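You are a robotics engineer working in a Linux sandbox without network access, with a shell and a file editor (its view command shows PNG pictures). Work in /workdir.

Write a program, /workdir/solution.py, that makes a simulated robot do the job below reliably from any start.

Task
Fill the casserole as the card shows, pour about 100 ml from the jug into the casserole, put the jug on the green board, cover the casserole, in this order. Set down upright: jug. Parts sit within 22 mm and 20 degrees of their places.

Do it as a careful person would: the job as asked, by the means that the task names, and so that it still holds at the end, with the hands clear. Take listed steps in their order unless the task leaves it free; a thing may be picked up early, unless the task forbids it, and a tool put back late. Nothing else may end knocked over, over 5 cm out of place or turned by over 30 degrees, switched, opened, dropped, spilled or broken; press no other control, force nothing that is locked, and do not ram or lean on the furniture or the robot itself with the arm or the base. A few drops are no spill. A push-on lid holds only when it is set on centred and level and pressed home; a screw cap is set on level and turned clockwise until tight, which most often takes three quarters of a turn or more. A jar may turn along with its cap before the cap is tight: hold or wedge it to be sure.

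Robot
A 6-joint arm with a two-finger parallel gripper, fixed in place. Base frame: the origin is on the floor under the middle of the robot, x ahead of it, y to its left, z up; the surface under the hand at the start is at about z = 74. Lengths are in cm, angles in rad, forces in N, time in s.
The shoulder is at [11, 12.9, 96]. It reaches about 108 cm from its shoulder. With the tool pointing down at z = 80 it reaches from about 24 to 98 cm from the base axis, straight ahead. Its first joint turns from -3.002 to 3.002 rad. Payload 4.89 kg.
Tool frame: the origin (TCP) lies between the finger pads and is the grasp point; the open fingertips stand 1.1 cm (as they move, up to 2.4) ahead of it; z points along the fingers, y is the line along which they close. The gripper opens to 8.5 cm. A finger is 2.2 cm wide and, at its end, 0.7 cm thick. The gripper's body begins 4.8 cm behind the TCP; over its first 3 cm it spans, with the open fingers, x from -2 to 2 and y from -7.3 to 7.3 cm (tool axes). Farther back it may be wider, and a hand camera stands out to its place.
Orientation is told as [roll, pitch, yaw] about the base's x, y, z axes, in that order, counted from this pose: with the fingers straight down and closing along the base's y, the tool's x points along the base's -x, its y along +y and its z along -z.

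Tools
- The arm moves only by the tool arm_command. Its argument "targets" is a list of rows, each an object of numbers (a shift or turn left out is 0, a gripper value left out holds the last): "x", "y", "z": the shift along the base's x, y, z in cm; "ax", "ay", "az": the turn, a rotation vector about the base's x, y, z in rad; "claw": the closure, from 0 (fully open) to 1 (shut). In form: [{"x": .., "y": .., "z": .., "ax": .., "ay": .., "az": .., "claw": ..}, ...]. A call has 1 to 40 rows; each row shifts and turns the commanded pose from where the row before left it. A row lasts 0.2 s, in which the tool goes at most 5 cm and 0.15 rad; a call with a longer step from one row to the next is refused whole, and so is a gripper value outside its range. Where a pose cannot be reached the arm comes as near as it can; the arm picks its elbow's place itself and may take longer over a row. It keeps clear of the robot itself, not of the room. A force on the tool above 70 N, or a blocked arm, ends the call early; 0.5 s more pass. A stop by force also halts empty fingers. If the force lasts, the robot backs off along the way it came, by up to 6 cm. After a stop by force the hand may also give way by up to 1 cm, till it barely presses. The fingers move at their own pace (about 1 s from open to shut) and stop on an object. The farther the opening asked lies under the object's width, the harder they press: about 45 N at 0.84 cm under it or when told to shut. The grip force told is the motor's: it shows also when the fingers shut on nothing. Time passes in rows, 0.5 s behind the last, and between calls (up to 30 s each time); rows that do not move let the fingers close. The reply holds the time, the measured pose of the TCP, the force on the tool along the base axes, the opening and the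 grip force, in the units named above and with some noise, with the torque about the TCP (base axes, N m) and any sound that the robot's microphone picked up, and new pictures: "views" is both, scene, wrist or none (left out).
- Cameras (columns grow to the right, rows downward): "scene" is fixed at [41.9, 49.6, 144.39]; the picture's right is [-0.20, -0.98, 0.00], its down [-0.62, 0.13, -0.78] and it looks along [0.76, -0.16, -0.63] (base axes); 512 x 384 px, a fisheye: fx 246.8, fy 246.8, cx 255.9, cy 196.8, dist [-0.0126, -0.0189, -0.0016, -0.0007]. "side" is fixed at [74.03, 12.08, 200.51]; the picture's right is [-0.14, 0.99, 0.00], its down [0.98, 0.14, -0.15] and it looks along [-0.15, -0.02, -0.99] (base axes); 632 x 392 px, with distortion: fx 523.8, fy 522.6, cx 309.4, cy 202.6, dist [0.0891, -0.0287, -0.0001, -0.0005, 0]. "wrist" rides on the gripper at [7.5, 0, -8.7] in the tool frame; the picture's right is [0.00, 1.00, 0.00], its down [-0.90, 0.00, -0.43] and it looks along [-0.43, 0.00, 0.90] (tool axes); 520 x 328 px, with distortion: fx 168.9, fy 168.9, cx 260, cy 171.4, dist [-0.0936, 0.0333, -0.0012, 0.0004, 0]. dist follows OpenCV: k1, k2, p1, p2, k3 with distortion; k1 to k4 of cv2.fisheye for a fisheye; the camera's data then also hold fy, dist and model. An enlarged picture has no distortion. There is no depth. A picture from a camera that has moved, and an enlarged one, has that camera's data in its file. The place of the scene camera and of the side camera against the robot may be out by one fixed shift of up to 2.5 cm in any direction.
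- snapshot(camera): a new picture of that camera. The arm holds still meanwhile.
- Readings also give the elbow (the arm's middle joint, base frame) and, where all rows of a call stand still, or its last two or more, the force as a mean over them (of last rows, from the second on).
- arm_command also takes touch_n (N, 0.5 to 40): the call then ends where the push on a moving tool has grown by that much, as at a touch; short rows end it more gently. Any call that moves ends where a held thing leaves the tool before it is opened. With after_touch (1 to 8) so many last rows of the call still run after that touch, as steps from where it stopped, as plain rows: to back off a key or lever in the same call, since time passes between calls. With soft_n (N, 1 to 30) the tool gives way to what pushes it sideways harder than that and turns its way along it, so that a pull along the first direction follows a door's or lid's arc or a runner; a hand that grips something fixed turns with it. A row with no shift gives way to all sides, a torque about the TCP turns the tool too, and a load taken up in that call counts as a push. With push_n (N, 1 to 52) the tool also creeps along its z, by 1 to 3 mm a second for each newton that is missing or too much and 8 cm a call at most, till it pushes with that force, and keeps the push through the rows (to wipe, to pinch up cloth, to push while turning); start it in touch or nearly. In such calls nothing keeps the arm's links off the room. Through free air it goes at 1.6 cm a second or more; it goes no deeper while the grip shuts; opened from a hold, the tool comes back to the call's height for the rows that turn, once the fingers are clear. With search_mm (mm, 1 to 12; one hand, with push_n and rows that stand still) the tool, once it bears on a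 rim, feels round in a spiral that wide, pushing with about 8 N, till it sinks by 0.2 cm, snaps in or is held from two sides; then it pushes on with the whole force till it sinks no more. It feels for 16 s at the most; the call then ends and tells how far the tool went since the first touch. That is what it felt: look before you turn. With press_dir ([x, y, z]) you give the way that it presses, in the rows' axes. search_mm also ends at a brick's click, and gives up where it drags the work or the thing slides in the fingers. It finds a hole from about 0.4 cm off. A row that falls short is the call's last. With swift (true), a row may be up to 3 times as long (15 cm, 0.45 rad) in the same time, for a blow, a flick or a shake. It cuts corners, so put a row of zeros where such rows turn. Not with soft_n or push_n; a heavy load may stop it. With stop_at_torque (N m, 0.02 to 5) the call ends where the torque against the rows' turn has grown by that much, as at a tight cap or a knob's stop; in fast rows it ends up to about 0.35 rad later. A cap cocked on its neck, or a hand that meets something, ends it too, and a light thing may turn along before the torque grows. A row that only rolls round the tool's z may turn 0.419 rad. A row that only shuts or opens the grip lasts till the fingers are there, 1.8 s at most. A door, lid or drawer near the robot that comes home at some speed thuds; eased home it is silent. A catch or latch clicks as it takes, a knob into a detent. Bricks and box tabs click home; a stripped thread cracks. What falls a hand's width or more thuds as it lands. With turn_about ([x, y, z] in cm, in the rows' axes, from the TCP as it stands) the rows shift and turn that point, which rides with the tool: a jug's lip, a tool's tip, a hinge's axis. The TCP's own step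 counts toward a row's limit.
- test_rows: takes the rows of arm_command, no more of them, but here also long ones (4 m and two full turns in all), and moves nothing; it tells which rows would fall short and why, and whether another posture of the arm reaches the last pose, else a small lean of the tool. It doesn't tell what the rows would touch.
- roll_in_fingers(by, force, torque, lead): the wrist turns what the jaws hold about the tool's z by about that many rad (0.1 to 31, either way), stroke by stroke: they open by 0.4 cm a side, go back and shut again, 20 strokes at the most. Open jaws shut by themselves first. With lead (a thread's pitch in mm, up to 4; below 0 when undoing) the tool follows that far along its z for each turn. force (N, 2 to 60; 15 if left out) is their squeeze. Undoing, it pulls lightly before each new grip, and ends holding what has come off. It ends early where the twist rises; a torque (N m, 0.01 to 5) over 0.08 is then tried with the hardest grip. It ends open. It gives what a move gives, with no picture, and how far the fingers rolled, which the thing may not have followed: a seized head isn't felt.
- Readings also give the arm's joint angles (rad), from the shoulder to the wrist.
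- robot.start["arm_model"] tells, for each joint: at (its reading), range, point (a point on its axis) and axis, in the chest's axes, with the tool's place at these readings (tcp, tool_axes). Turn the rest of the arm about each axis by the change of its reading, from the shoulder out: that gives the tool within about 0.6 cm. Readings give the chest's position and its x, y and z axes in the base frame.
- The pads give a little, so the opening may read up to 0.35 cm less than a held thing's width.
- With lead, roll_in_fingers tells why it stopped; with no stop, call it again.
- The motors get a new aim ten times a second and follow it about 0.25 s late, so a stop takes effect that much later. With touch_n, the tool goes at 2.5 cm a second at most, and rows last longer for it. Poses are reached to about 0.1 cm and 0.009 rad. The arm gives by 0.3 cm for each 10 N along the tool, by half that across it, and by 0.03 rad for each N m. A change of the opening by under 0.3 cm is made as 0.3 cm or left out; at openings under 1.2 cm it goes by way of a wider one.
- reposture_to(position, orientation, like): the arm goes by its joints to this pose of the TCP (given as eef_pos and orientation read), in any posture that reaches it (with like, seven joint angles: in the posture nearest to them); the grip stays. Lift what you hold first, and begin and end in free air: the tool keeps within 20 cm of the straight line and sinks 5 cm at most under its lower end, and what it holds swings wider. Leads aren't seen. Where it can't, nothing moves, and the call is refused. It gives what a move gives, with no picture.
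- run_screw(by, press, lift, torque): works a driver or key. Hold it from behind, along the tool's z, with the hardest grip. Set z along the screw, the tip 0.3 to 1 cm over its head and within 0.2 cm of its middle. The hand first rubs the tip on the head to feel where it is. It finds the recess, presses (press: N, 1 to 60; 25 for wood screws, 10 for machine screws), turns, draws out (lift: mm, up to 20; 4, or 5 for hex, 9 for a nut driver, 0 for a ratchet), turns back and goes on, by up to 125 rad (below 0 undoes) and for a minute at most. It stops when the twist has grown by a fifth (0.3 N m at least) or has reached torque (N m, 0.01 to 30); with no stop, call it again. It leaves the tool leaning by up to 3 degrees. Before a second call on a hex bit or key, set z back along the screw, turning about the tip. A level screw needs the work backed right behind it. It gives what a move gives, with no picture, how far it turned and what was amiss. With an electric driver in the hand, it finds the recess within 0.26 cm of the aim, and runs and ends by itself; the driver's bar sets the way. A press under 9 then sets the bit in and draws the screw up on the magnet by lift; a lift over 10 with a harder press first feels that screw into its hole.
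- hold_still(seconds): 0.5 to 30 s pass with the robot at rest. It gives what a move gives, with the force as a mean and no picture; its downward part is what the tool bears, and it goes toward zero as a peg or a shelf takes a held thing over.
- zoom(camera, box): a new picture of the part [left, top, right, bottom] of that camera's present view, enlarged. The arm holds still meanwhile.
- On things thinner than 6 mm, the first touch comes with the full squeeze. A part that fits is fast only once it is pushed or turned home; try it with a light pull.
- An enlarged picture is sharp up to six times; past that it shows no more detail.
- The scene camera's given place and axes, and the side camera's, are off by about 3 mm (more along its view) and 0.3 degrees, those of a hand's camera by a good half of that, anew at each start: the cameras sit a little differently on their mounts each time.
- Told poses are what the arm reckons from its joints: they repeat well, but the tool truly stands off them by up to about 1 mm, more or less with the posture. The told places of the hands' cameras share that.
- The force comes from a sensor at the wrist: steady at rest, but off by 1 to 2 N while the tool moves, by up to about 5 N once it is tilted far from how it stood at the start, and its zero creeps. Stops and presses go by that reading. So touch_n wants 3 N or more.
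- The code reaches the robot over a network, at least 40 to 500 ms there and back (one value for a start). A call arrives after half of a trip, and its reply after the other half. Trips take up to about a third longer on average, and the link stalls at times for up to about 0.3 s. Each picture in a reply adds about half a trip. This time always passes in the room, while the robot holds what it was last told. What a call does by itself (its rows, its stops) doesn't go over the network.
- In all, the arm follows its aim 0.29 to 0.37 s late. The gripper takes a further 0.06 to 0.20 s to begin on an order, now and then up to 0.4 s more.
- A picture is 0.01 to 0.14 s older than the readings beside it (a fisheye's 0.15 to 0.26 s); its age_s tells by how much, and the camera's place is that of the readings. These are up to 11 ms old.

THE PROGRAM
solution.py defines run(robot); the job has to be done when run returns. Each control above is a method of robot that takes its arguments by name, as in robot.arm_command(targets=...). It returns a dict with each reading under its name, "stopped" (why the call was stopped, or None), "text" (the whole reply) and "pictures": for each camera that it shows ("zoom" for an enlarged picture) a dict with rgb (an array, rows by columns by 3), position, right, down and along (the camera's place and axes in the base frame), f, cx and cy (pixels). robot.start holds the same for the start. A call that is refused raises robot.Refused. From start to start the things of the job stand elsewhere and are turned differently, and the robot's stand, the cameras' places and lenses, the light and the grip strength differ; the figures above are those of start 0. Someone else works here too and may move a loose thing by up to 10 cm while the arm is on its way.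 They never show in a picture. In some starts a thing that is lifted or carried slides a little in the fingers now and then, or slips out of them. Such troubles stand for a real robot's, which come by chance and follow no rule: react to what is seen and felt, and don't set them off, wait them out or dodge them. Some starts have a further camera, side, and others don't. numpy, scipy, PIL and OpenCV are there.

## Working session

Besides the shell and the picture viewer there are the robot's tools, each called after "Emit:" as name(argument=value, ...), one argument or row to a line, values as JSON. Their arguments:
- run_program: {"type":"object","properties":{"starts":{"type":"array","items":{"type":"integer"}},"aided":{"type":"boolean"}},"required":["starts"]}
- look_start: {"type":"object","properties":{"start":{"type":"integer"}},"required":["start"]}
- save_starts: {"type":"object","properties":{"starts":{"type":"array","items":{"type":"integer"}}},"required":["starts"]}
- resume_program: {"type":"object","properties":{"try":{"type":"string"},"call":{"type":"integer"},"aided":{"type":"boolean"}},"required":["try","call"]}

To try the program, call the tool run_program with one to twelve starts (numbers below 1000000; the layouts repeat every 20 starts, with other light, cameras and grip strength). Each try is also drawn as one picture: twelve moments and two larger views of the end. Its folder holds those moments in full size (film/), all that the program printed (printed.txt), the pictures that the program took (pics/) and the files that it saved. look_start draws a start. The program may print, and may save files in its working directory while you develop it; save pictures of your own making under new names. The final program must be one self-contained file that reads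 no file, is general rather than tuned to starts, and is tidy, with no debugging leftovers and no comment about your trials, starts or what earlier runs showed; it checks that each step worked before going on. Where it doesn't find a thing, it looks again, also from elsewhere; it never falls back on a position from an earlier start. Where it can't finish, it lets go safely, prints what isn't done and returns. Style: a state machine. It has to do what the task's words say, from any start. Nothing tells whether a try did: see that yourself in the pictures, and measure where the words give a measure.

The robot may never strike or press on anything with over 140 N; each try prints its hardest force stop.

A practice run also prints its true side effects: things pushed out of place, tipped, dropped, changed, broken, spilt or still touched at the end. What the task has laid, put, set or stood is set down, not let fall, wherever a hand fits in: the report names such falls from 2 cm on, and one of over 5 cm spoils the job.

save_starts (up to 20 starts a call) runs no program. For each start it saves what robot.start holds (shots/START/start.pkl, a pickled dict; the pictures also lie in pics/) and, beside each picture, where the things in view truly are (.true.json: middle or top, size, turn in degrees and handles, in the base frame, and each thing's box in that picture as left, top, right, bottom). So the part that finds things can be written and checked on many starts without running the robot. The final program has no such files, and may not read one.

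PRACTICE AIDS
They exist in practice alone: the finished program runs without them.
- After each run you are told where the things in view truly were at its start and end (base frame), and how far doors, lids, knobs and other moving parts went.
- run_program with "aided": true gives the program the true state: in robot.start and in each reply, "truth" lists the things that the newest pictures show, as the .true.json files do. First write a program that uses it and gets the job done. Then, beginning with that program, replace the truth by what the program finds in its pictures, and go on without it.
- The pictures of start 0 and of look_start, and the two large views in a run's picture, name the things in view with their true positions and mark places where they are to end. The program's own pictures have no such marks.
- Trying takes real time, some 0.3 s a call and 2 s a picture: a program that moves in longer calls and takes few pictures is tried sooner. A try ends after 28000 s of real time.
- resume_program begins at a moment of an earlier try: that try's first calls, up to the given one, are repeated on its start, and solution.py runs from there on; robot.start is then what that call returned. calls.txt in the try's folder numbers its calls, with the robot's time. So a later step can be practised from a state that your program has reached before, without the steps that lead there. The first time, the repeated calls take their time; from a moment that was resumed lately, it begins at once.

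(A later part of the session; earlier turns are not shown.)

```bash
cd /workdir && sed -n 360,710p src/e_job.py
```

```text
        if kind not in TUMBLERS:
            seen = self.sight_piece(piece)
            if seen and distance(seen.xy, piece.xy) > 1.2:
                raise Disturbed(f'the {kind.name} has shifted between the fingers')
        arm.grip(girth(piece, move.take.yaw) - kind.squeeze)
        while arm.squeeze < 5 and arm.asked > kind.half[1]:
            arm.grip(arm.asked - 0.32)
        if not arm.holds():
            raise Disturbed(f'the fingers closed on no {kind.name}')
        self.held = kind
        self.failed.pop()
        if kind not in TUMBLERS and arm.width < height(kind) + 0.4:
            self.move = plan_topple(arm, room, self.move) or self.move
        overhang = room.overhang(piece)
        way_out = shifted(arm.pose, overhang + UP) if overhang.any() else backed_off(arm.pose, move.slant)
        arm.move(way_out, self.aloft(way_out), step=3)
        self.keep_hold()
        return self.decide

    def lower_piece(self, put):
        """Lower what is held until it touches down. Tells how much too high that was."""
        arm = self.arm
        arm.feel(shifted(put, 2.0 * UP), step=0.5, force=4)
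        for _ in range(2):
            arm.feel(shifted(put, -1.0 * UP), step=0.28)
            self.keep_hold()
            if arm.pose.xyz[2] < put.xyz[2] + 0.5:
                break
        return arm.pose.xyz[2] - put.xyz[2]

    def release_piece(self):
        arm = self.arm
        arm.grip(max(arm.width + 0.7, 2 * self.held.half[1] + RELEASE))
        self.held = None
        way_out = backed_off(arm.pose, 4) if abs(arm.pose.roll) > TOPPLE - 0.05 else arm.pose
        arm.move(way_out, self.aloft(way_out), step=3.5)

    def place_piece(self):
        arm, room, place = self.arm, self.room, self.missing()[0]
        self.attempt(f'place {name_of(place)}', 10)
        plan = plan_place(arm, room, room.goal(place), self.taken)
        if not plan:
            raise Unfinished(f'the place of {name_of(place)} is out of reach')
        put = plan[1]
        self.travel(self.aloft(put))
        self.keep_hold()
        if not self.casserole_in_place():
            return self.find_casserole
        if self.lower_piece(put) > 1.7:
            self.move = plan_aside(arm, room, self.move) or self.move._replace(put=self.taken)
            self.counted = False
            raise Disturbed(f'something is in the way of {name_of(place)}')
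        self.release_piece()
        room.filled.append(place)
        return self.check_piece

    def set_aside(self):
        """Put the piece down on the board, and roll it there if the swing of the hand has not set it upright."""
        arm, move = self.arm, self.move
        self.attempt('set the pieces aside', 40)
        if not arm.reaches(self.aloft(move.put)):
            move = self.move = plan_aside(arm, self.room, move, move.put.pitch - move.take.pitch) or move
        self.travel(self.aloft(move.put))
        self.keep_hold()
        self.lower_piece(move.put)
        if move.drag:
            pressed = shifted(arm.pose, -0.45 * UP)
            arm.move(pressed, shifted(pressed, move.drag * heading(pressed.yaw)), step=0.3)
        self.release_piece()
        self.counted = False
        return self.decide

    def check_piece(self):
        room = self.room
        view = self.arm.look(circle(room.pot.xy, room.table + 2, 12))
        if not self.in_place(view, room.filled[-1]):
            self.look_into_casserole()
        return self.decide

    def inspect_filling(self):
        self.attempt('get the filling right', 5)
        self.room.loose = []
        self.look_into_casserole()
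        if not self.missing():
            self.survey_board()
            self.inspected = True
        return self.decide

    # ------------------------------------------------------------ pouring

    def search_jug_and_lid(self):
        arm, room = self.arm, self.room
        for view in self.lookouts((-15, -8), (0, -18), (-30, -12), (25, -12)):
            for xy in spot_lid(view, room.table):
                lid = room.lid or fit_lid(arm.look(circle(xy, room.table + 2, 17)), xy, room.table)
                room.lid = lid if lid.quality > 0.7 else None
            taken = [(room.pot.xy, POT_OUTER + 2)] + ([(room.lid.xy, LID_OUTER + 2)] if room.lid else [])
            for xy in spot_jug(view, room.table, taken):
                jug = room.jug or fit_wine(arm.look(circle(xy, room.table + 4, 10)), xy, room.table)
                room.jug = jug if jug.quality > 0.6 and not room.on_card(jug.xy) else None
            if room.jug and room.lid:
                break
        return self.decide

    def measure_jug(self, aside=0.0):
        """Take the jug's place and the direction of its handle from above. Tells whether it was there."""
        arm, room = self.arm, self.room
        xy, z = room.jug.xy, room.ground(BEEF, room.jug.xy)
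        self.look_from(xy, 27, 0, -0.2, arm.azimuth(xy) + aside)
        view = arm.look(circle(xy, z + 8, 8))
        jug = fit_jug(view, fit_jug(view, xy, z, 2.5).xy, z)
        room.jug = jug if jug.quality > 0.6 else None
        return bool(room.jug)

    def take_jug(self):
        arm, room = self.arm, self.room
        tries = self.attempt('find and take the jug', 14)
        if not room.jug or not self.measure_jug(0.5 * (tries % 3 - 1) * (tries > 2)):
            return self.search_jug_and_lid
        jug, pitches = room.jug, np.radians([45, 37, 29, 20])
        yaws = [jug.yaw + side + off for side in (np.pi, 0) for off in (0, 0.35, -0.35)]
        takes = (plan_jug_grasp(arm, room, jug.xy, jug.z, [yaw], pitches) for yaw in yaws)
        take = next(filter(None, takes), None)
        if not take:
            raise Unfinished('there is no room to take the jug')
        self.travel(self.aloft(backed_off(take, 9)))
        for length in (9, 6, 3, 0):
            pose = backed_off(take, length)
            if length == 9:
                arm.move(pose, step=2.5)
            elif arm.feel(pose, step=0.5) and np.linalg.norm(arm.pose.xyz - pose.xyz) > 0.5:
                self.leave_jug(9 - length)
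                raise Disturbed('the fingers met something on the way to the jug')
            view = arm.look(np.vstack([circle(jug.xy, jug.z + rise, 5) for rise in (-1, JUG_HEIGHT + 1)]))
            seen = fit_wine(view, jug.xy, jug.z)
            if seen.quality < 0.45 or distance(seen.xy, jug.xy) > 1:
                self.leave_jug(9 - length)
                raise Disturbed('the jug is no longer where it was')
            self.levels.append(wine_level(view, jug.xy, jug.z, 0.5)[1])
        arm.grip(2 * JUG_OUTER - 1.2)
        if not arm.holds() or abs(arm.width - 2 * JUG_OUTER) > 0.5:
            self.leave_jug()
            raise Disturbed('the fingers did not close on the jug')
        self.held, self.taken, self.sag, room.jug = 'jug', take, 0.0, None
        arm.move(self.aloft(take), step=3, gently=True)
        self.keep_hold()
        return self.decide

    def leave_jug(self, length=9):
        self.arm.grip(self.arm.opening)
        self.held = None
        self.arm.move(backed_off(self.arm.pose, length), step=2)

    def left_ml(self):
        return np.median([ml for ml in self.levels if ml is not None])

    def read_held_jug(self):
        """Take the wine's level and how far the jug has slid."""
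        arm = self.arm
        foot = arm.pose.xyz[2] - JUG_GRIP
        view = arm.look(np.vstack([circle(arm.pose.xyz, foot + rise, 4) for rise in (-3, JUG_HEIGHT)]))
        seen, ml = wine_level(view, arm.pose.xyz[:2], foot - self.sag, 0.75)
        self.sag = foot - seen
        self.levels.append(ml)

    def gauge_wine(self):
        """From well above the casserole: see that it is still there and how much wine is left to pour."""
        arm, room = self.arm, self.room
        tries = self.attempt('pour the wine', 12)
        upright = plan_pour(arm, room, self.taken, self.sag)
        if not upright:
            raise Unfinished('there is no room to pour')
        over = upright._replace(xyz=at(room.pot.xy, room.table + POT_HEIGHT))
        lookouts = [shifted(over, rise * UP - back * heading(over.yaw))
                    for rise in (19, 16, 13) for back in np.roll([6, 12, 10, 8], -tries)]
        self.travel(next(filter(self.clear, lookouts), upright))
        self.keep_hold()
        self.read_held_jug()
        pot = track_pot(arm.overview(), room.pot)
        if not pot or distance(pot.xy, room.pot.xy) > 1.5:
            room.pot = pot or room.pot
            return self.gauge_wine
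        clear = [ml for ml in self.levels if ml is not None]
        if not clear or len(self.levels) < 4 and (len(clear) < 2 or np.ptp(clear) > 7):
            return self.gauge_wine
        self.first_ml = self.first_ml if self.tilt else self.left_ml()
        self.poured = self.first_ml - self.left_ml() > POUR_ML - 6 or self.tilt >= MOST_TILT
        return self.put_jug if self.poured else self.pour

    def pour(self):
        """Tilt the jug as far as leaves the right amount in it, and bring it back."""
        arm, room = self.arm, self.room
        upright = plan_pour(arm, room, self.taken, self.sag)
        left, aim = self.left_ml(), max(self.first_ml - POUR_ML, 0)
        further = min(self.tilt + 0.7 * (tilt_for(aim) - tilt_for(left)), MOST_TILT)
        start, most = max(tilt_for(left) - 0.12, 0), max(tilt_for(aim - POUR_LAG), further)

        def tilts(first, last, step):
            count = int(abs(last - first) / step) + 2
            return [pouring(room, upright, self.sag, tilt) for tilt in np.linspace(first, last, count)]

        self.travel(pouring(room, upright, self.sag, 0))
        stopped = arm.follow(tilts(0, start, 0.06) + tilts(start, most, 0.018), rest=6)
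        self.tilt, self.levels = (upright.pitch - arm.pose.pitch, []) if stopped else (most, [aim])
        stopped = arm.follow(tilts(self.tilt, 0, 0.08), rest=3) or stopped
        if stopped:
            raise Disturbed(f'the pour was cut short ({stopped})')
        self.keep_hold()
        return self.gauge_wine

    def put_jug(self):
        arm, room = self.arm, self.room
        self.attempt('put the jug on the board', 6)
        put = plan_jug_grasp(arm, room, room.board.xy, room.board.z, np.radians(np.arange(0, 360, 15)), [self.taken.pitch])
        if not put:
            raise Unfinished('there is no room to put the jug on the board')
        lookouts = [shifted(put, 20 * UP - back * heading(put.yaw)) for back in (18, 14, 10, 5)]
        self.travel(next(filter(self.clear, lookouts), self.aloft(put)))
        self.keep_hold()
        board = track_board(arm.overview(), room.board)
        if board and distance(board.xy, room.board.xy) > 2.0:
            room.board = board
            return self.put_jug
        self.travel(self.aloft(put))
        self.read_held_jug()
        arm.move(shifted(put, (max(self.sag, 0) + 1.5) * UP), step=3, gently=True)
        if not arm.feel(shifted(put, -1.5 * UP)):
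            raise Disturbed('the jug did not touch down')
        room.jug = Spot(room.board.xy, room.board.z, put.yaw + np.pi, 1.0)
        self.leave_jug()
        return self.check_jug

    def check_jug(self):
        """The jug is to stand upright in the middle of the board."""
        arm, room = self.arm, self.room
        xy, z = room.jug.xy, room.jug.z
        jug = fit_wine(arm.look(np.vstack([circle(xy, z + rise, 5) for rise in (-1, JUG_HEIGHT + 1)])), xy, z)
        self.survey_board()
        self.jug_put = jug.quality > 0.45 and distance(jug.xy, room.board.xy) < 1.8
        return self.decide

    # ------------------------------------------------------------ covering

    def take_lid(self):
        arm, room = self.arm, self.room
        self.attempt('find and take the lid', 12)
        if not room.lid:
            return self.search_jug_and_lid
        self.look_from(room.lid.xy, room.lid.z - room.table + 29, 4)
        lid = fit_lid(arm.look(circle(room.lid.xy, room.lid.z + 2, 16)), room.lid.xy, room.lid.z)
        room.lid = lid if lid.quality > 0.7 else None
        if not room.lid:
            return self.search_jug_and_lid
        takes = (knob_pose(lid, arm.azimuth(lid.xy), lean) for lean in LEANS + (0.75,))
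        take = next((take for take in takes if arm.reaches(take, shifted(take, 13 * UP))), None)
        if not take:
            raise Unfinished('the lid is out of reach')
        arm.move(shifted(take, 6 * UP), width=2 * KNOB_RADIUS + 2.5)
        for rise in (6, 2.5, 0):
            if rise < 6 and arm.feel(shifted(take, rise * UP), step=0.4) and arm.pose.xyz[2] > take.xyz[2] + rise + 0.5:
                raise Disturbed('the fingers met something over the knob')
            seen = fit_lid(arm.overview(), lid.xy, lid.z)
            if seen.quality < 0.5 or distance(seen.xy, lid.xy) > 0.7:
                raise Disturbed('the lid is no longer where it was')
        arm.grip(2 * KNOB_RADIUS - 1.2)
        if not arm.holds() or abs(arm.width - 2 * KNOB_RADIUS) > 0.7:
            raise Disturbed('the fingers did not close on the knob')
        self.held, self.taken, room.lid = 'lid', take, None
        arm.move(self.aloft(take), step=3, gently=True)
        self.keep_hold()
        return self.cover

    def cover(self):
        arm, room = self.arm, self.room
        tries = self.attempt('put the lid on', 8)
        seat = Spot(room.pot.xy, room.table + POT_HEIGHT - LID_SKIRT, 0.0, 1.0)
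        put = knob_pose(seat, arm.azimuth(seat.xy), self.taken.pitch)
        self.travel(shifted(put, (7 + 2 * tries) * UP))
        self.keep_hold()
        pot = track_pot(arm.overview(), room.pot)
        if not pot or distance(pot.xy, room.pot.xy) > 1.0:
            room.pot = pot or room.pot
            return self.cover
        arm.move(shifted(put, 2.5 * UP), step=2.5, gently=True)
        arm.feel(shifted(put, -1.5 * UP), force=5)
        if arm.pose.xyz[2] > put.xyz[2] + 0.25:
            arm.press(10, search_mm=9)
        arm.grip(2 * KNOB_RADIUS + 2.5)
        self.held, room.lid = None, seat
        arm.move(shifted(put, 6 * UP), step=2.5)
        return self.check_lid

    def check_lid(self):
        arm, room = self.arm, self.room
        self.look_from(room.pot.xy, 40, 8)
        lid = fit_lid(arm.look(circle(room.pot.xy, room.lid.z, 19)), room.lid.xy, room.lid.z)
        self.covered = lid.quality > 0.7 and distance(lid.xy, room.pot.xy) < 0.7
        return self.decide

    def finish(self):
        print(f'Done: filled, {self.first_ml - self.left_ml():.0f} ml poured, the jug on the board, the lid on.')

    # ------------------------------------------------------------ when things go wrong

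    def recover(self):
        arm, room = self.arm, self.room
        self.attempt('go on after so many upsets', 50)
        if self.held and not arm.holds():
            below = Spot(arm.pose.xyz[:2], room.table, 0.0, 0.0)
            if self.held == 'jug':
                room.jug, self.levels = below, self.levels if self.poured else []
            elif self.held == 'lid':
                room.lid = below._replace(z=room.table + (POT_HEIGHT - LID_SKIRT) * room.in_pot(below.xy))
            self.held = None
        if not self.held:
            arm.grip(arm.width + 0.8)
            self.counted = False
        arm.move(self.aloft(arm.pose), step=2.5)
        return self.decide

    def give_up(self, reason):
        """Put back what is held, take the hand clear and tell what is not done."""
        arm = self.arm
        steps = {'filling the casserole': self.inspected, 'pouring the wine': self.poured,
                 'putting the jug on the board': self.jug_put, 'covering the casserole': self.covered}
        print(f'Stopped: {reason}. Not done: {", ".join(step for step, done in steps.items() if not done)}.')
        try:
            if self.held and arm.holds():
                self.travel(shifted(self.taken, 4 * UP))
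                arm.feel(shifted(self.taken, -1.0 * UP), step=0.3)
            arm.grip(arm.width + 1.5)
            self.held = None
            arm.move(self.aloft(backed_off(arm.pose, 6)), step=2.5)
        except (Disturbed, self.arm.robot.Refused) as upset:
            print(f'The hand may not be clear: {upset}.')


def run(robot):
    job = Job(robot)
    state = job.decide
    try:
        while state:
            try:
                state = state()
            except Disturbed as upset:
                print(f'Trying again: {upset}.')
                state = job.recover
    except (Unfinished, robot.Refused) as reason:
        job.give_up(reason)
```

```bash
cd /workdir && cat src/d_plan.py
```

```text
# ---------------------------------------------------------------- planning grasps

LEANS = (0, 0.08, 0.14, 0.2, -0.1, 0.28, -0.2, 0.36, -0.3, 0.45, 0.55, 0.65)
LOWEST_PITCH, HIGHEST_PITCH, TOPPLE = np.radians([-60, 45, 46])
HEMMED_IN = 5.0

# How a piece is taken (the last part of the way, slant, goes along the fingers) and, unless it goes to its place in the
# casserole, where it is put and how far it is rolled there.
Move = namedtuple('Move', 'cost piece take gape slant put drag', defaults=(None, 0.0))


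def cheapest(options):
    return min(filter(None, options), key=itemgetter(0), default=None)


def pinch(piece, yaw, pitch, roll):
    """The pose with the pads round a piece and the fingertips just over its foot."""
    axes, half = tool_axes(Pose(UP, yaw, pitch, roll)), piece.kind.half[1]
    tip = fingertip(2 * half)
    lowest = min((axes @ [x, y, tip])[2] for x in (-1.1, 1.1) for y in (-half - 0.5, half + 0.5))
    tips = piece.kind.tips if abs(pitch) < 0.5 else min(piece.kind.tips, 0.25)
    return Pose(at(piece.xy - axes[:2, 2] * (tip - 0.8), piece.z + tips - lowest), yaw, pitch, roll)


def girth(piece, yaw):
    """How wide a piece is at most between fingers with a heading."""
    lengthwise = piece.tilt and piece.kind in TUMBLERS or abs(wrap(yaw - piece.yaw, np.pi)) > 0.5
    return 2 * piece.kind.half[0 if lengthwise else 1]


def hand_yaws(arm, xy, first, count):
    outward = arm.azimuth(xy)
    return outward + wrap(first + 2 * np.pi * np.arange(count) / count - outward)


def crowding(arm, room, pose, width, without=None, slant=0):
    """A cost for coming down on a pose with little room; infinite if it is out of reach or a large thing is in the way."""
    entry = backed_off(pose, slant)
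    if not arm.reaches(pose, shifted(entry, 11 * UP)):
        return np.inf
    way = [backed_off(pose, back) for back in range(0, slant, 3)] + [shifted(entry, rise * UP) for rise in (0, 2, 5)]
    balls = np.vstack([arm.balls(each, width) for each in way])
    gap, least = room.gap(balls, without), -0.1 if room.in_pot(pose.xyz) else 0.25
    if gap < least and room.gap(balls, without, pieces=False) < least:
        return np.inf
    return 4 * max(0.4 - gap, 0) + 0.3 * max(1 - gap, 0)


def plan_take(arm, room, piece, pose, failed, slant=0):
    """Taking a piece in a pose, with the fingers wide or narrow; None if out of reach. failed lists (xy, yaw) tried."""
    askew = abs(wrap(pose.yaw - piece.yaw, np.pi)) * (piece.kind not in TUMBLERS)
    if askew > 0.5:
        return None
    tried = sum(distance(xy, piece.xy) < 1.5 and abs(wrap(pose.yaw - yaw, np.pi)) < 0.4 for xy, yaw in failed)
    awkward = 0.15 * abs(pose.yaw - arm.azimuth(piece.xy)) + 3 * abs(pose.roll) + 2 * askew + 2 * tried
    gapes = [(girth(piece, pose.yaw) + play, cost) for play, cost in ((1.8, 0), (0.9, 0.2))]
    move = cheapest(Move(awkward + cost + crowding(arm, room, pose, gape, piece, slant), piece, pose, gape, slant)
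                    for gape, cost in gapes)
    return move if move.cost < np.inf else None


def plain_takes(arm, room, piece, failed, crosswise=False):
    """The ways to take a piece with the hand as upright as the reach allows, cheapest first."""
    outward, moves = arm.azimuth(piece.xy), []
    if piece.kind.oriented or piece.tilt:
        yaws = hand_yaws(arm, piece.xy, piece.yaw, 4 if crosswise and piece.kind in (POTATO, CHUNK) else 2)
    else:
        yaws = hand_yaws(arm, piece.xy, outward, 12)
    for yaw in yaws:
        poses = (pinch(piece, yaw, lean * np.cos(outward - yaw), lean * np.sin(outward - yaw)) for lean in LEANS)
        reached = itertools.islice(filter(None, (plan_take(arm, room, piece, pose, failed) for pose in poses)), 3)
        moves.append(cheapest(move._replace(cost=move.cost + 2 * abs(move.take.pitch)) for move in reached))
    return sorted(filter(None, moves), key=itemgetter(0))


def stray_takes(arm, room, piece, failed):
    """The ways to take a piece out of the casserole, with the hand leaning away from the wall, cheapest first."""
    radial, moves = bearing(piece.xy - room.pot.xy), []
    for yaw, lean in itertools.product(hand_yaws(arm, piece.xy, radial, 12), (0, 0.15, 0.3)):
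        pitch, roll = lean * np.cos(radial - yaw), lean * np.sin(radial - yaw)
        pose = shifted(pinch(piece, yaw, pitch, roll), -2 * pitch * heading(yaw))
        moves.append(plan_take(arm, room, piece, pose, failed))
    return sorted(filter(None, moves), key=itemgetter(0))


def slanted_takes(arm, room, piece, failed):
    """The ways to reach in from the side for a piece at the casserole's foot or under its handle, cheapest first."""
    inward, moves = bearing(room.pot.xy - piece.xy), []
    for yaw, lean in itertools.product(hand_yaws(arm, piece.xy, inward, 12), (0.3, 0.55, 0.75, 0.95)):
        if abs(np.cos(inward - yaw)) > 0.3:
            pitch = min(lean * np.sign(np.cos(inward - yaw)), HIGHEST_PITCH)
            moves.append(plan_take(arm, room, piece, pinch(piece, yaw, pitch, 0.0), failed, slant=9))
    moves = [move._replace(cost=move.cost + 1 + abs(move.take.pitch)) for move in moves if move]
    return sorted(moves, key=itemgetter(0))


def swing_takes(arm, room, piece, failed):
    """The ways to take a tipped piece so that pitching the hand sets it upright or nearly so, as (move, swing)."""
    tilts, options = [piece.tilt], []
    if piece.kind.colour is ORANGE:
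        tilts.append(piece.tilt - np.pi)
    elif piece.tilt == np.pi:
        tilts.append(-np.pi)
    for tilt, (yaw, sense) in itertools.product(tilts, zip(hand_yaws(arm, piece.xy, piece.yaw, 2), (1, -1))):
        size, way = min(abs(tilt), HIGHEST_PITCH - LOWEST_PITCH), sense * np.sign(tilt)
        for low in {LOWEST_PITCH, HIGHEST_PITCH - size, np.clip(-0.6 * size, LOWEST_PITCH, HIGHEST_PITCH - size)}:
            move = plan_take(arm, room, piece, pinch(piece, yaw, low + size * (way < 0), 0.0), failed)
            if move and (abs(tilt) - size < 0.35 or piece.kind.colour is not ORANGE):
                drag = -3.5 * way * (abs(tilt) - size > 0.6)
                options.append((move._replace(cost=move.cost + 0.3 * abs(low + 0.55 * size), drag=drag), way * size))
    return sorted(options, key=lambda option: option[0].cost)


def plan_place(arm, room, goal, take):
    """The cheapest pose for setting what was taken in a pose on its place in the casserole, as (cost, pose), or None."""
    first, count = (goal.yaw, 2) if goal.kind.oriented else (bearing(goal.xy - room.pot.xy), 12)
    options = []
    for yaw in hand_yaws(arm, goal.xy, first, count):
        put = pinch(goal, yaw, take.pitch, 0.0 if goal.kind is BEEF else take.roll)
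        twist = abs(yaw - take.yaw) + abs(yaw - arm.azimuth(goal.xy))
        options.append((crowding(arm, room, put, 2 * goal.kind.half[1] + RELEASE) + 0.03 * twist, put))
    return cheapest(option for option in options if option[0] < np.inf)


def plan_direct(arm, room, piece, goal, failed):
    """The best way to take an upright piece straight to its place, or None."""
    plans = [(move, plan_place(arm, room, goal, move.take)) for move in plain_takes(arm, room, piece, failed)[:3]]
    best = cheapest((move.cost + put[0], move) for move, put in plans if put)


def plan_aside(arm, room, move, swing=0.0):
    """A move completed by the best free place on the board, where a piece still tipped can be set upright; or None."""
    piece, take, options = move.piece, move.take, []
    for space, xy in room.free_spots(piece):
        for yaw in hand_yaws(arm, xy, take.yaw, 12):
            goal = piece._replace(xy=xy, z=room.board.z, yaw=piece.yaw + yaw - take.yaw)
            put = pinch(goal, yaw, take.pitch + swing, take.roll)
            end = shifted(put, move.drag * heading(yaw))
            cost = max(crowding(arm, room, pose, move.gape, piece) for pose in [put] + [end] * bool(move.drag))
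            cost += 0.5 * max(2 - space, 0) + 0.05 * abs(yaw - take.yaw) + 9 * (not room.on_board(end.xyz[:2]))
            options.append((cost + 2 * (not swing and distance(xy, piece.xy) < 3), put, goal))
    options = sorted((option for option in options if option[0] < np.inf), key=itemgetter(0))
    if piece.tilt and not swing:
        rest = room.without(piece)
        options = [(cost + min([after.cost for after, _ in swing_takes(arm, rest, goal, ())], default=9), put)
                   for cost, put, goal in options[:120:2]]
    best = cheapest(options)
    return best and move._replace(cost=move.cost + best[0], put=best[1])


def plan_topple(arm, room, move):
    """A move that sets a long piece, which was taken on its side, down so aslant that it falls flat; or None."""
    return cheapest(plan_aside(arm, room, move._replace(take=move.take._replace(pitch=0.0, roll=roll)))
                    for roll in (TOPPLE, -TOPPLE))


def plan_rescue(arm, room, piece, failed):
    """The best move that brings a piece back to the board in whatever way it lies, or None."""
    if room.in_pot(piece.xy):
        moves = stray_takes(arm, room, piece, failed)
    else:
        moves = plain_takes(arm, room, piece, failed) + slanted_takes(arm, room, piece, failed)
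    return cheapest(plan_aside(arm, room, move) for move in sorted(moves, key=itemgetter(0))[:2])


def plan_detour(arm, room, piece, failed):
    """The best move that prepares a piece: setting it upright, or setting it or its nearest neighbour aside; or None."""
    if room.astray(piece):
        return plan_rescue(arm, room, piece, failed)
    swings = swing_takes(arm, room, piece, failed) if piece.tilt else []
    best = cheapest(plan_aside(arm, room, move, swing) for move, swing in swings[:3])
    neighbours = [other for other in room.loose if other is not piece and piece_gap(other, at(piece.xy, other.z)) < 5.5]
    neighbours.sort(key=lambda other: piece_gap(other, at(piece.xy, other.z)))
    for extra, other in zip((1.0, 1.5, 1.7), [piece] + neighbours):
        for move in plain_takes(arm, room, other, failed, crosswise=True)[:1]:
            if not best or move.cost + extra < best.cost:
                best = cheapest([best, plan_aside(arm, room, move._replace(cost=move.cost + extra))])
    if not best or distance(piece.xy, room.pot.xy) < POT_HANDLE + 3:
        best = cheapest([best, plan_rescue(arm, room, piece, failed)])
    return best


def plan_jug_grasp(arm, room, xy, z, yaws, pitches):
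    """A slanted pose with the TCP on the jug's axis that can be entered along the fingers, or None."""
    options, outward = [], arm.azimuth(xy)
    for yaw, pitch in itertools.product(outward + wrap(np.array(yaws) - outward), pitches):
        pose = Pose(at(xy, z + JUG_GRIP), yaw, pitch)
        way = [pose, backed_off(pose, 4), backed_off(pose, 9), shifted(pose, 11 * UP)]
        if arm.reaches(*way):
            gap = min(room.gap(arm.balls(each, arm.opening), room.jug) for each in way)
            options.append((3 * max(2 - gap, 0) - pitch + 0.2 * abs(yaw - arm.pose.yaw), gap, pose))
    _, gap, pose = min(options, key=itemgetter(0), default=(0, 0, None))
    return pose if gap > 0.3 else None


def pouring(room, upright, sag, tilt):
    """The pose with the jug tilted forward, its lip just over a free part of the casserole's floor.

    upright is the hand's pose with the jug upright, and sag how far the jug has slid down in the fingers.
    """
    lip = tool_axes(upright).T @ (JUG_OUTER * heading(upright.yaw) + (JUG_HEIGHT - JUG_GRIP - sag) * UP)
    pose = Pose(at(room.pot.xy, room.table + max(7.2 + JUG_HEIGHT * np.cos(tilt), POT_HEIGHT + 1)), upright.yaw,
                upright.pitch - tilt)
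    return shifted(pose, 4.5 * heading(upright.yaw) - tool_axes(pose) @ lip)


def plan_pour(arm, room, upright, sag):
    """The hand's upright pose from which to pour, best along the gap between the joints; None if there is none."""
    options, outward = [], arm.azimuth(room.pot.xy)
    for off in np.radians(np.arange(0, 360, 10)):
        pose = upright._replace(yaw=outward + wrap(room.pot.yaw + off - outward))
        way = [pouring(room, pose, sag, tilt) for tilt in np.linspace(0, MOST_TILT, 7)]
        if arm.reaches(*way):
            gap = min(room.gap(arm.balls(each, arm.width), room.jug) for each in way)
            options.append((3 * max(1.5 - gap, 0) + abs(wrap(off, np.pi)) + 0.15 * abs(pose.yaw - upright.yaw), way[0]))
    return min(options, key=itemgetter(0), default=(0, None))[1]


def knob_pose(lid, yaw, pitch):
    pose = Pose(at(lid.xy, lid.z + KNOB_UNDER + 0.6), yaw, pitch)
    return backed_off(pose, fingertip(2 * KNOB_RADIUS) - 1.1)
```

```bash
cd /workdir && grep -n "^def \|^class " src/b_vision.py && sed -n 1,150p src/b_vision.py
```

```text
4:def pixels(camera, points):
21:def neutral_grey(rgb):
36:def table_grey(view, pot, otherwise):
44:class View:
82:class Plan:
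122:def stations(view, points, *others):
139:def fit_outline(view, shape, start, spans, inside=None, strong=0.3):
179:def contrast(view, image, body, coloured=False):
201:def spot_pot(view, table):
209:def fit_pot(view, xy, table, reach=1.5, rise=0.0):
232:def track_pot(view, pot):
247:def find_card(view, pot):
273:def find_board(view, table):
291:def track_board(view, board):
305:def find_clutter(view, pot, board):
315:def fit_piece(view, kind, xy, z, yaw, reach=0.8):
327:def stems_up(view, herb):
334:def find_pieces(view, xy, half, ground, kinds=KINDS):
361:def trace(view, colour, centre):
380:def tangent_planes(views, colour, centre):
395:def domed(view, colour, centre):
403:def fit_tumbled(views, piece):
436:def spot_lid(view, table):
451:def fit_lid(view, xy, z, reach=1.5):
461:def spot_jug(view, table, taken):
473:def fit_wine(view, xy, table, reach=1.5):
488:def fit_jug(view, xy, table, reach=1.2):
516:def wine_level(view, xy, z, slack):

# ---------------------------------------------------------------- pictures

def pixels(camera, points):
    """Where points of the room appear in a camera's picture; far outside it if they are not ahead of it."""
    offset = np.asarray(points, float) - camera['position']
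    depth = offset @ camera['along']
    ahead = np.maximum(depth, 1e-3)
    x, y = offset @ camera['right'] / ahead, offset @ camera['down'] / ahead
    if camera.get('dist') is not None:
        k1, k2, p1, p2, k3 = camera['dist']
        square = x * x + y * y
        bounded = np.minimum(square, 4.5)
        gain = 1 + k1 * bounded + k2 * bounded ** 2 + k3 * bounded ** 3
        x, y = (x * gain + 2 * p1 * x * y + p2 * (square + 2 * x * x),
                y * gain + 2 * p2 * x * y + p1 * (square + 2 * y * y))
    found = np.stack([camera['cx'] + camera['f'] * x, camera['cy'] + camera.get('fy', camera['f']) * y], -1)
    return np.where(depth[..., None] > 1e-3, np.clip(found, -1e4, 1e4), -1e4)


def neutral_grey(rgb):
    """The commonest nearly neutral colour of a picture."""
    colours = cv2.GaussianBlur(rgb, (0, 0), 2)[::3, ::3].reshape(-1, 3) + 4.0
    colours = colours[colours.min(1) > 0.5 * np.median(colours)]
    tint = np.log(colours[:, [0, 2]] / colours[:, [1]])
    centre = np.zeros(2)
    for reach in (0.3, 0.2, 0.12, 0.08):
        near = np.linalg.norm(tint - centre, axis=1) < reach
        if near.any():
            centre, grey = np.median(tint[near], 0), np.median(colours[near], 0)
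        elif reach == 0.3:
            return np.median(colours, 0)
    return grey


def table_grey(view, pot, otherwise):
    """The colour of the bare table on the robot's side of the casserole."""
    plan = Plan(view, pot.xy, pot.z, 26, 0.5)
    bare = plan.seen & (plan.apart(pot.xy) > 19) & (plan.apart((0, 0)) < np.hypot(*pot.xy) + 5)
    bare &= np.hypot(plan.colour[..., 0], plan.colour[..., 1]) < 0.15
    return np.median(plan.draw(view.camera['rgb'])[bare], 0) + 4.0 if bare.sum() > 100 else otherwise


class View:
    """A picture of the hand's camera, as red/green, blue/green and brightness against the table's grey (logs)."""

    def __init__(self, picture, grey, position, axes, width):
        self.camera, self.likenesses = picture, {}
        self.eye = np.asarray(picture['position'], float)
        logs = np.log((cv2.GaussianBlur(picture['rgb'].astype(np.float32), (0, 0), 0.9) + 4) / np.float32(grey))
        self.colour = np.dstack([logs[..., 0] - logs[..., 1], logs[..., 2] - logs[..., 1], logs.mean(2)])
        self.free = np.ones(logs.shape[:2], np.float32)
        corners = np.array(list(itertools.product((-1.05, 1.05), repeat=3)))
        finger = np.vstack([ball[:3] + ball[3] * corners for ball in finger_balls(width) if ball[2] > -6.5])
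        pad = finger[finger[:, 2] > fingertip(width) - 4]
        links = np.vstack([finger[finger[:, 2] < fingertip(width) - 3], [[2, 1, -6.3], [2, 7, -6.3]]])
        for part in (pad, pad * [1, -1, 1], links, links * [1, -1, 1], circle((0, 0), -6.3, 3.3)):
            outline = pixels(picture, part @ axes.T + position)
            cv2.fillConvexPoly(self.free, cv2.convexHull(np.round(outline).astype(np.int32)), 0)

    def read(self, image, places):
        """An image's values at a table of pixel places, and which of these are neither hidden nor outside."""
        places = places.astype(np.float32)
        values = cv2.remap(image, places, None, cv2.INTER_LINEAR, borderMode=cv2.BORDER_REPLICATE)
        return values, cv2.remap(self.free, places, None, cv2.INTER_LINEAR) > 0.99

    def probe(self, image, points):
        """An image's values where a table of points of the room appears."""
        return self.read(image, pixels(self.camera, points))

    def likeness(self, colour):
        """How much each pixel has a colour."""
        if colour not in self.likenesses:
            red, blue, shade = cv2.split(cv2.GaussianBlur(self.colour, (0, 0), 0.8))
            off, chroma = wrap(np.degrees(np.arctan2(blue, red)) - colour.hue, 360), np.hypot(red, blue)
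            vivid = chroma * np.exp(shade)
            margins = [chroma / colour.chroma * 3 - 2, (vivid - colour.vivid[0]) / 0.08, (colour.vivid[1] - vivid) / 0.08]
            self.likenesses[colour] = np.float32(np.exp(-(off / colour.spread) ** 4) * np.clip(np.min(margins, 0), 0, 1))
        return self.likenesses[colour]


class Plan:
    """A view redrawn as a map of a level plane."""

    def __init__(self, view, xy, z, half, step):
        self.view, self.step = view, step
        span = np.arange(-half, half + step / 2, step)
        x, y = np.meshgrid(xy[0] + span, xy[1] + span)
        self.points = np.dstack([x, y, np.full_like(x, z)])
        self.places = pixels(view.camera, self.points)
        self.colour, self.seen = view.read(view.colour, self.places)

    def draw(self, image):
        return self.view.read(image, self.places)[0]

    def mean(self, image, kernel, least=0.6):
        """The mean of a map under a kernel at every place; NaN where too little of the kernel is seen."""
        kernel = np.float32(kernel) / np.sum(kernel)
        seen = self.seen.astype(np.float32)
        share = cv2.filter2D(seen, -1, kernel, borderType=cv2.BORDER_CONSTANT)
        total = cv2.filter2D(np.float32(image) * seen, -1, kernel, borderType=cv2.BORDER_CONSTANT)
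        return np.where(share > least, total / np.maximum(share, 1e-3), np.nan)

    def band(self, image, inner, outer, least=0.6):
        count = int(outer / self.step) + 1
        radius = np.hypot(*np.mgrid[-count:count + 1, -count:count + 1]) * self.step
        return self.mean(image, (radius >= inner) & (radius <= outer), least)

    def apart(self, xy):
        return np.hypot(self.points[..., 0] - xy[0], self.points[..., 1] - xy[1])

    def peaks(self, score, least, gap, most):
        """The best places of a score as (xy, score, cell), best first."""
        score, found = np.nan_to_num(score, nan=-9.0), []
        while len(found) < most and score.max() > least:
            cell = np.unravel_index(score.argmax(), score.shape)
            found.append((self.points[cell][:2], float(score[cell]), cell))
            score = np.where(self.apart(self.points[cell]) < gap, -9.0, score)
        return found


def stations(view, points, *others):
    """Evenly spaced places on the part of the points' hull that lies in a view.

    Gives the outward normals there, the places, and the matching places of moved copies; None if too little is in view.
    """
    hull = cv2.convexHull(points.astype(np.float32), returnPoints=False).ravel()
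    after = np.roll(hull, -1)
    within = ((points > 0) & (points < view.free.shape[::-1])).all(1)
    lengths = np.linalg.norm(points[after] - points[hull], axis=1) * (within[hull] & within[after])
    if np.mean(lengths > 0) < 0.25:
        return None
    steps = np.interp((np.arange(72) + 0.5) / 72 * lengths.sum(), np.r_[0, np.cumsum(lengths)], np.arange(len(hull) + 1))
    side, part = steps.astype(int), (steps % 1)[:, None]
    normals = (points[after] - points[hull])[side, ::-1] * [1, -1] / np.maximum(lengths[side, None], 1e-9)
    return [normals] + [each[hull[side]] * (1 - part) + each[after[side]] * part for each in (points, *others)]


def fit_outline(view, shape, start, spans, inside=None, strong=0.3):
    """Fit the outlines of the convex bodies shape(parameters) to a picture's edges.

    inside is an image that is high within the outlines. Gives the parameters and the share of the outlines found.
    """
    best, spans = np.array(start, float), np.array(spans, float)
    grid = np.array(list(itertools.product(*[np.linspace(-1, 1, 9) if span else [0] for span in spans])))
    support = 0.0
    for shrink in (1, 0.4, 0.15, 0.05):
        bodies = [pixels(view.camera, body) for body in shape(best)]
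        nudged = [[pixels(view.camera, body) for body in shape(best + nudge)] for nudge in np.diag(spans * 0.01)]
        outlines = [stations(view, *copies) for copies in zip(bodies, *nudged)]
```

```bash
cd /workdir && sed -n 150,200p src/b_vision.py && sed -n 458,534p src/b_vision.py && cat dev/tail.py dev/lib.py dev/x_resume.py dev/x_first.py
```

```text
        outlines = [stations(view, *copies) for copies in zip(bodies, *nudged)]
        if not all(outlines):
            return best, 0.0
        normals, places, *moved = [np.vstack(parts) for parts in zip(*outlines)]
        rates = np.stack([((each - places) * normals).sum(1) * 100 * shrink for each in moved], 1)
        reach = int(min(np.abs(rates).sum(1).max(), 150)) + 8
        lines = places[:, None] + normals[:, None] * np.arange(-reach, reach + 1)[None, :, None]
        colour, seen = view.read(view.colour, lines)
        seen = cv2.erode(seen.astype(np.uint8), np.ones((1, 5), np.uint8)) > 0
        edge = np.linalg.norm(gaussian_filter1d(colour, 1.2, axis=1, order=1), axis=2) * 5 / strong
        edge = np.tanh(edge)
        if inside is not None:
            falls = -gaussian_filter1d(view.read(inside, lines)[0], 1.5, axis=1, order=1) * 5
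            edge = 0.6 * edge + 0.6 * np.clip(falls, -1, 1)
        used = seen[:, reach]
        if used.mean() < 0.3:
            return best, 0.0
        edge = np.where(seen, edge, np.median(edge[seen]))
        soft = gaussian_filter1d(edge, max(np.median(np.abs(rates).max(1)) / 8, 0.5), axis=1)[used]
        shifts = np.clip(grid @ rates[used].T + reach, 0, 2 * reach - 1e-3)
        low, rows = shifts.astype(int), np.arange(used.sum())
        part = shifts - low
        choice = np.argmax((soft[rows, low] * (1 - part) + soft[rows, low + 1] * part).mean(1))
        best = best + grid[choice] * spans * shrink
        on = np.clip(np.round(shifts[choice]).astype(int), 1, 2 * reach - 1)
        support = np.mean(np.max([edge[used][rows, on + k] for k in (-1, 0, 1)], axis=0) > 0.4)
    return best, float(support)


def contrast(view, image, body, coloured=False):
    """How much higher an image is within a convex body's outline than round it; zero if much of it is hidden.

    Round a coloured body, ground that is much paler than the body does not count.
    """
    found = stations(view, pixels(view.camera, body))
    if not found:
        return 0.0
    outline = found[1]
    scales = np.array([0.35, 0.65, 0.82, 0.92, 1.1, 1.2])[:, None, None]
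    rings = outline.mean(0) + (outline - outline.mean(0)) * scales
    values, seen = view.read(image, rings)
    if seen[:4].mean() < 0.7:
        return 0.0
    if coloured:
        chroma = np.linalg.norm(view.read(view.colour, rings)[0][..., :2], axis=2)
        seen[4:] &= chroma[4:] > 0.75 * np.median(chroma[:4][seen[:4]])
    return float(max(values[:4][seen[:4]].mean() - (values[4:] * seen[4:]).mean(), 0))


# ---------------------------------------------------------------- finding the things

    return Spot(found, z, 0.0, quality)


def spot_jug(view, table, taken):
    """Likely places of the jug: a small dark patch on the bare table, away from the (xy, radius) that are taken."""
    plan = Plan(view, view.eye, table + JUG_HEIGHT / 2, 70, 0.3)
    shade = np.clip(plan.colour[..., 2], -1.5, 0.1)
    around = plan.band(np.abs(plan.colour[..., 2]), 5.5, 8)
    score = -plan.band(shade, 0, JUG_BORE - 0.4) - 1.5 * around
    score[plan.band(np.hypot(plan.colour[..., 0], plan.colour[..., 1]), 0, 5) > 0.25] = np.nan
    for xy, radius in taken:
        score[plan.apart(xy) < radius] = np.nan
    return [xy for xy, _, _ in plan.peaks(score, 0.25, 8, 3)]


def fit_wine(view, xy, table, reach=1.5):
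    """The place of the jug from the dark body of its wine, seen from any side."""
    def wine(p):
        return [np.vstack([circle(p, z, JUG_BORE) for z in (table + JUG_FLOOR, p[2])])]

    dark = np.clip(-view.colour[..., 2] / 1.2, 0, 1)
    best = Spot(xy, table, None, 0.0)
    for level in (2.0, 4.5, 7.0):
        found, support = fit_outline(view, wine, [xy[0], xy[1], table + level], [reach, reach, 1.4], dark, strong=0.8)
        quality = support * min(2.5 * contrast(view, dark, wine(found)[0]), 1)
        if quality > best.quality:
            best = Spot(found[:2], table, None, quality)
    return best


def fit_jug(view, xy, table, reach=1.2):
    """The jug from above: its place from the wine, and the direction of its handle; red patches do not count."""
    dark = np.clip(-view.colour[..., 2] / 1.2, 0, 1)
    fits = [fit_outline(view, lambda p: [circle(p, p[2], JUG_BORE)], [xy[0], xy[1], table + level], [reach, reach, 2.5],
                        dark, strong=0.8) for level in (6.5, 2.5)]
    found, quality = max(fits, key=itemgetter(1))
    yaws = np.radians(np.arange(360))
    red = cv2.GaussianBlur(view.colour[..., 0], (0, 0), 1.5)
    splashed = cv2.dilate(np.uint8(red > max(np.median(red), 0) + 0.1), np.ones((5, 5), np.uint8))
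    glass = np.where(splashed, np.float32(np.nan), view.colour[..., 2])

    def shade(spots, z):
        spots = np.asarray(spots)[None] * np.exp(1j * yaws)[:, None]
        points = np.dstack([spots.real, spots.imag, np.zeros(spots.shape)]) + at(found, table + z)
        return view.probe(glass, points)[0]

    bar = np.linspace(3.5, JUG_HANDLE - 0.4, 16)
    within = np.mean([shade(bar + 1j * y, 7.5) for y in (-0.35, -0.3, 0.3, 0.35)], 0)
    beside = np.fmin(*[np.mean([shade(bar + 1j * side * y, 7.5) for y in (0.65, 0.8)], 0) for side in (1, -1)])
    handle = np.clip(np.nan_to_num(beside - within), -0.05, 0.3).mean(1)
    tip = np.linspace(-0.3, 0.3, 7)
    beyond, lip = (shade(1j * (JUG_SPOUT + out) + tip, JUG_HEIGHT) for out in (0.3, -0.2))
    spout = np.clip(np.nan_to_num(beyond - lip), -0.05, 0.15).mean(1)
    score = gaussian_filter1d(handle + 0.5 * spout, 1.5, mode='wrap')
    clear = score.max() - np.max(np.roll(score, -score.argmax())[25:-25]) > 0.025
    return Spot(found[:2], table, yaws[score.argmax()], quality if clear else 0.0)


def wine_level(view, xy, z, slack):
    """From the side: the height of the jug's foot, which is within slack of z, and the wine's volume (None if unclear)."""
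    heights = z + np.arange(-slack - 1, JUG_HEIGHT + 1, 0.04)
    sides = bearing(view.eye[:2] - xy) + np.radians([-44, -36, -28, -20, 20, 28, 36, 44])
    walls = []
    for angles in (sides, np.pi + 2 * sides.mean() - sides):
        ring_points = np.c_[np.cos(angles), np.sin(angles), np.zeros(len(angles))] * JUG_BORE
        shade, _ = view.probe(view.colour[..., 2], at(xy, 0) + ring_points[:, None] + heights[None, :, None] * UP)
        walls.append(shade)
    near, outline = walls[0], np.where(heights < view.eye[2], walls[1], walls[0])
    steps = [np.median(gaussian_filter1d(shade, 2.5, axis=1, order=1), 0) * 6 for shade in (near, outline)]
    floor = np.where(np.abs(heights - z - JUG_FLOOR) < slack, steps[0], 0).argmin()
    darkest = np.median(near[:, floor + 5:floor + 12])
    lighter = np.median(near, 0) > darkest + 0.55
    beyond = np.cumsum(lighter & (heights > heights[floor] + 0.3)) * 0.04
    score = np.where(heights > heights[floor] + 0.1, np.minimum(steps[1], 0.8) + np.abs(steps[0]).clip(0, 0.4) - beyond, -9)
    if steps[0][floor] > -0.15 or score.max() < 0.3:
        return z, None
    return heights[floor] - JUG_FLOOR, np.pi * JUG_BORE ** 2 * (heights[score.argmax()] - heights[floor])


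# ======== development tail
import pickle as _pk, sys as _sys, time as _time, traceback as _tb
np.set_printoptions(precision=2, suppress=True, linewidth=200)
_LOG, _S, _F = [], dict(t=0.0, truth=None, job=None, n=0), open('log.txt', 'w')
def _f(x):
    if isinstance(x, Piece): return '%s%s z%.2f y%.0f q%.2f%s' % (x.kind.name, np.array(x.xy), x.z, np.degrees(x.yaw), x.quality, ' T%.0f' % np.degrees(x.tilt) if x.tilt else '')
    if isinstance(x, Spot): return '%s z%.2f y%s q%.2f' % (np.array(x.xy), x.z, None if x.yaw is None else round(np.degrees(x.yaw)), x.quality)
    if isinstance(x, Pose): return '%s y%.0f p%.0f r%.0f' % (x.xyz, *np.degrees(x[1:]))
    if isinstance(x, (list, tuple)): return '[' + ', '.join(map(_f, x)) + ']'
    if isinstance(x, float): return '%.2f' % x
    if isinstance(x, Kind): return x.name
    return str(x)
def _say(*a):
    print('%6.1f' % _S['t'], *[_f(x) for x in a], file=_F, flush=True)
def _wrapfn(name):
    f = globals()[name]
    def g(*a, **k):
        r = f(*a, **k)
        if _sys._getframe(1).f_code.co_name not in ('find_pieces', '<listcomp>', 'track_pot') or name in ('find_pieces', 'plan_detour'): _say('    ', name, '->', r)
        return r
    globals()[name] = g
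for _n in ('spot_pot fit_pot find_card find_board fit_piece find_pieces spot_lid fit_lid spot_jug fit_wine fit_jug wine_level track_pot track_board fit_tumbled plan_detour find_clutter').split():
    if _n in globals(): _wrapfn(_n)
_note, _view = Arm.note, Arm.view
def _note2(self, r):
    s = _note(self, r); _S['t'] = r['t']; _S['n'] += 1
    _say('  #', self.pose, 'w%.2f/%.2f %.1fN' % (self.width, getattr(self, 'asked', 0), self.squeeze), self.force, s or '', *[(k, r[k]) for k in r if 'sound' in k or 'hear' in k or 'micro' in k])
    return s
def _view2(self, p):
    _LOG.append(dict(pic=dict(p, position=p['position'] + self.axes @ self.trim), xyz=self.pose.xyz, axes=self.axes, width=self.width, grey=self.grey, state=_S.get('state'), t=_S['t'], truth=_S['truth'], by=_sys._getframe(2).f_code.co_name))
    _say('   pic', len(_LOG) - 1, _LOG[-1]['by'])
    return _view(self, p)
Arm.note, Arm.view = _note2, _view2
class _Spy:
    def __init__(s, r): s._r = r
    def __getattr__(s, k):
        v = getattr(s._r, k)
        if k in ('zoom', 'snapshot'):
            def g(**kw):
                r = v(**kw); _S['truth'] = r.get('truth'); return r
            return g
        return v
def run(robot):
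    job = Job(_Spy(robot)); state = job.decide
    if 'DEV' in globals(): state = DEV(job) or state
    try:
        while state:
            try:
                _S['state'] = state.__name__; _say('STATE', state.__name__)
                state = state()
            except Disturbed as upset:
                print('%.0f again: %s' % (_S['t'], upset)); _say('DISTURBED', upset)
                state = job.recover
    except (Unfinished, robot.Refused) as reason:
        _say('GIVEUP', reason); job.give_up(reason)
    except Exception:
        _say(_tb.format_exc()); print(_tb.format_exc()[-400:])
    finally:
        r = job.room
        _pk.dump(dict(log=_LOG, room={k: (tuple(v) if v else None) for k, v in vars(r).items() if k in ('pot', 'card', 'board', 'jug', 'lid')}, table=r.table, trim=job.arm.trim), open('data.pkl', 'wb'))
import sys,pickle,json,glob,time; sys.path[:0]=['/workdir']
from mont import mont
exec(''.join(open(f).read() for f in sorted(glob.glob('/workdir/src/*.py'))))
np.set_printoptions(precision=2,suppress=True,linewidth=200)
def load(f):
    c=json.load(open(f[:-4]+'.json')); c['rgb']=cv2.imread(f)[...,::-1].copy()
    for k in ('position','right','down','along'): c[k]=np.array(c[k])
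    return c
AX=np.array([[0,1,0],[-.9026,0,-.4304],[-.4304,0,.9026]]).T
def mkview(p,grey,w=8.5):
    R=np.array([p['right'],p['down'],p['along']]).T@AX.T
    return View(p,grey,p['position']-R@[7.5,0,-8.8],R,w)
def tablegrey(p,xy):
    v=mkview(p,[1,1,1]); pl=Plan(v,xy,74,24,0.5); m=pl.seen&(pl.apart(xy)>19)&(pl.apart((0,0))<np.hypot(*xy))
    return np.median(pl.draw(p['rgb'])[m],0)+4.
def over(v,bodies,im=None,s=1):
    if im is None:
        im=v.camera['rgb'][...,::-1].copy(); im[v.free==0]//=2; im[v.free==0,0]=120
    for b in bodies:
        h=cv2.convexHull(np.round(pixels(v.camera,b)*16).astype(np.int32)); cv2.polylines(im,[h],True,(0,0,255),1,cv2.LINE_AA,4)
    return im
KN={'seared beef joint':BEEF,'carrot chunk':CHUNK,'potato half':POTATO,'peeled shallot':SHALLOT,'carrot round':ROUND}
def views(run):
    d=pickle.load(open(f'/workdir/runs/{run}/data.pkl','rb'))
    return d,[View(e['pic'],e['grey'],e['xyz'],e['axes'],e['width']) for e in d['log']]
def sheet(run,idx,out='v/a.png',cols=3,scale=1):
    d=pickle.load(open(f'/workdir/runs/{run}/data.pkl','rb'))['log']
    mont([cv2.resize(d[i]['pic']['rgb'][...,::-1],None,fx=(f:=min(520/d[i]['pic']['rgb'].shape[1],400/d[i]['pic']['rgb'].shape[0])),fy=f) for i in idx],out,cols,scale,labels=['%d %s'%(i,d[i]['by']) for i in idx])
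    return d
class FakeRobot:
    def __init__(s,n): s.start=pickle.load(open(f'/workdir/shots/{n%20}/start.pkl','rb'))
def mkroom(run):
    d=pickle.load(open(f'/workdir/runs/{run}/data.pkl','rb')); r=Room(); r.table=d['table']
    for k,v in d['room'].items(): setattr(r,k,Spot(*v) if v else None)
    return Arm(FakeRobot(int(run.split('start')[-1]))),r
import pickle as _p2
_init = Arm.__init__
def _init2(self, robot):
    r = robot._r
    first = _p2.loads(bytes.fromhex('80049562030000000000007d94288c026174945d942847bff44df266ba493d47bfb1bcfd4bf0995b470000000000000000473ff95072085b1855473ff8355ef1fddebe473ff921ff2e48e8a747bff44d35a858793e658c0572616e6765945d94285d942847c007bc89f40a2878474007bc89f40a2878655d942847bffa8769ec2ce465473fff46bce8533b10655d9428470000000000000000470000000000000000655d9428473fa1dfb9389b5200474006e612839042d9655d942847bff26e43aa79bbae4740130f1a9fbe76c9655d942847c007bc89f40a2878474007bc89f40a2878655d942847c0086f44912988904740086f449129889065658c05706f696e74945d94285d9428474018000000000000470000000000000000470000000000000000655d94284740332e147ae147ae474010666666666666470000000000000000655d94284740332e147ae147ae474010666666666666470000000000000000655d942847401728f5c28f5c2947400828f5c28f5c29474045333333333333655d94284740316e147ae147ae47c0412ccccccccccd47404655c28f5c28f6655d942847403d8ccccccccccd47c03e91eb851eb85247404655c28f5c28f6655d942847404043d70a3d70a447c0440f5c28f5c28f47404155c28f5c28f665658c0461786973945d94285d9428470000000000000000470000000000000000473ff0000000000000655d9428473fee8db8bac710cb473fd306f694467382470000000000000000655d9428470000000000000000470000000000000000470000000000000000655d9428473fee8db8bac710cb473fd306f694467382470000000000000000655d942847bfee8db8bac710cb47bfd306f694467382470000000000000000655d942847bfd306f694467382473fee8db8bac710cb47bf2a36e2eb1c432d655d942847000000000000000047bf2a36e2eb1c432d47bff000000000000065658c06736c69646573945d942889898989898989658c03746370945d942847404043d70a3d70a447c04410a3d70a3d714740347851eb851eb8658c09746f6f6c5f61786573945d94285d942847bff0000000000000473f2a36e2eb1c432d470000000000000000655d9428473f2a36e2eb1c432d473ff000000000000047bf2a36e2eb1c432d655d942847000000000000000047bf2a36e2eb1c432d47bff00000000000006565752e'))
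    snap = r.snapshot(camera='wrist')
    r.start.setdefault('arm_model', first)
    r.start['pictures'] = snap['pictures']
    _init(self, robot)
Arm.__init__ = _init2
def DEV(job):
    r = job.room
    r.table = 74.016
    r.pot = Spot(np.array([70.478, -42.815]), r.table, -2.3998, 1.)
    r.card = Spot(np.array([83.8, -49.82]), 73.65, -0.8814, 1.)
    r.board = Spot(np.array([42.154, -66.889]), 74.816, 0.7015, 1.)
    r.jug = Spot(job.arm.pose.xyz[:2], r.table, 0., 0.)
    r.filled = list(RECIPE); job.surveyed = job.inspected = True
    job.arm.grey = np.array([179., 191, 199]); job.arm.opening = 8.5
def DEV(job):
    cmd = job.arm.robot._r.arm_command
    def spy(**k):
        r = cmd(**k); _say('ROWS', len(k['targets']), r['text'][:600]); return r
    job.arm.robot.__dict__['arm_command'] = spy
    job.find_card = lambda: None
```

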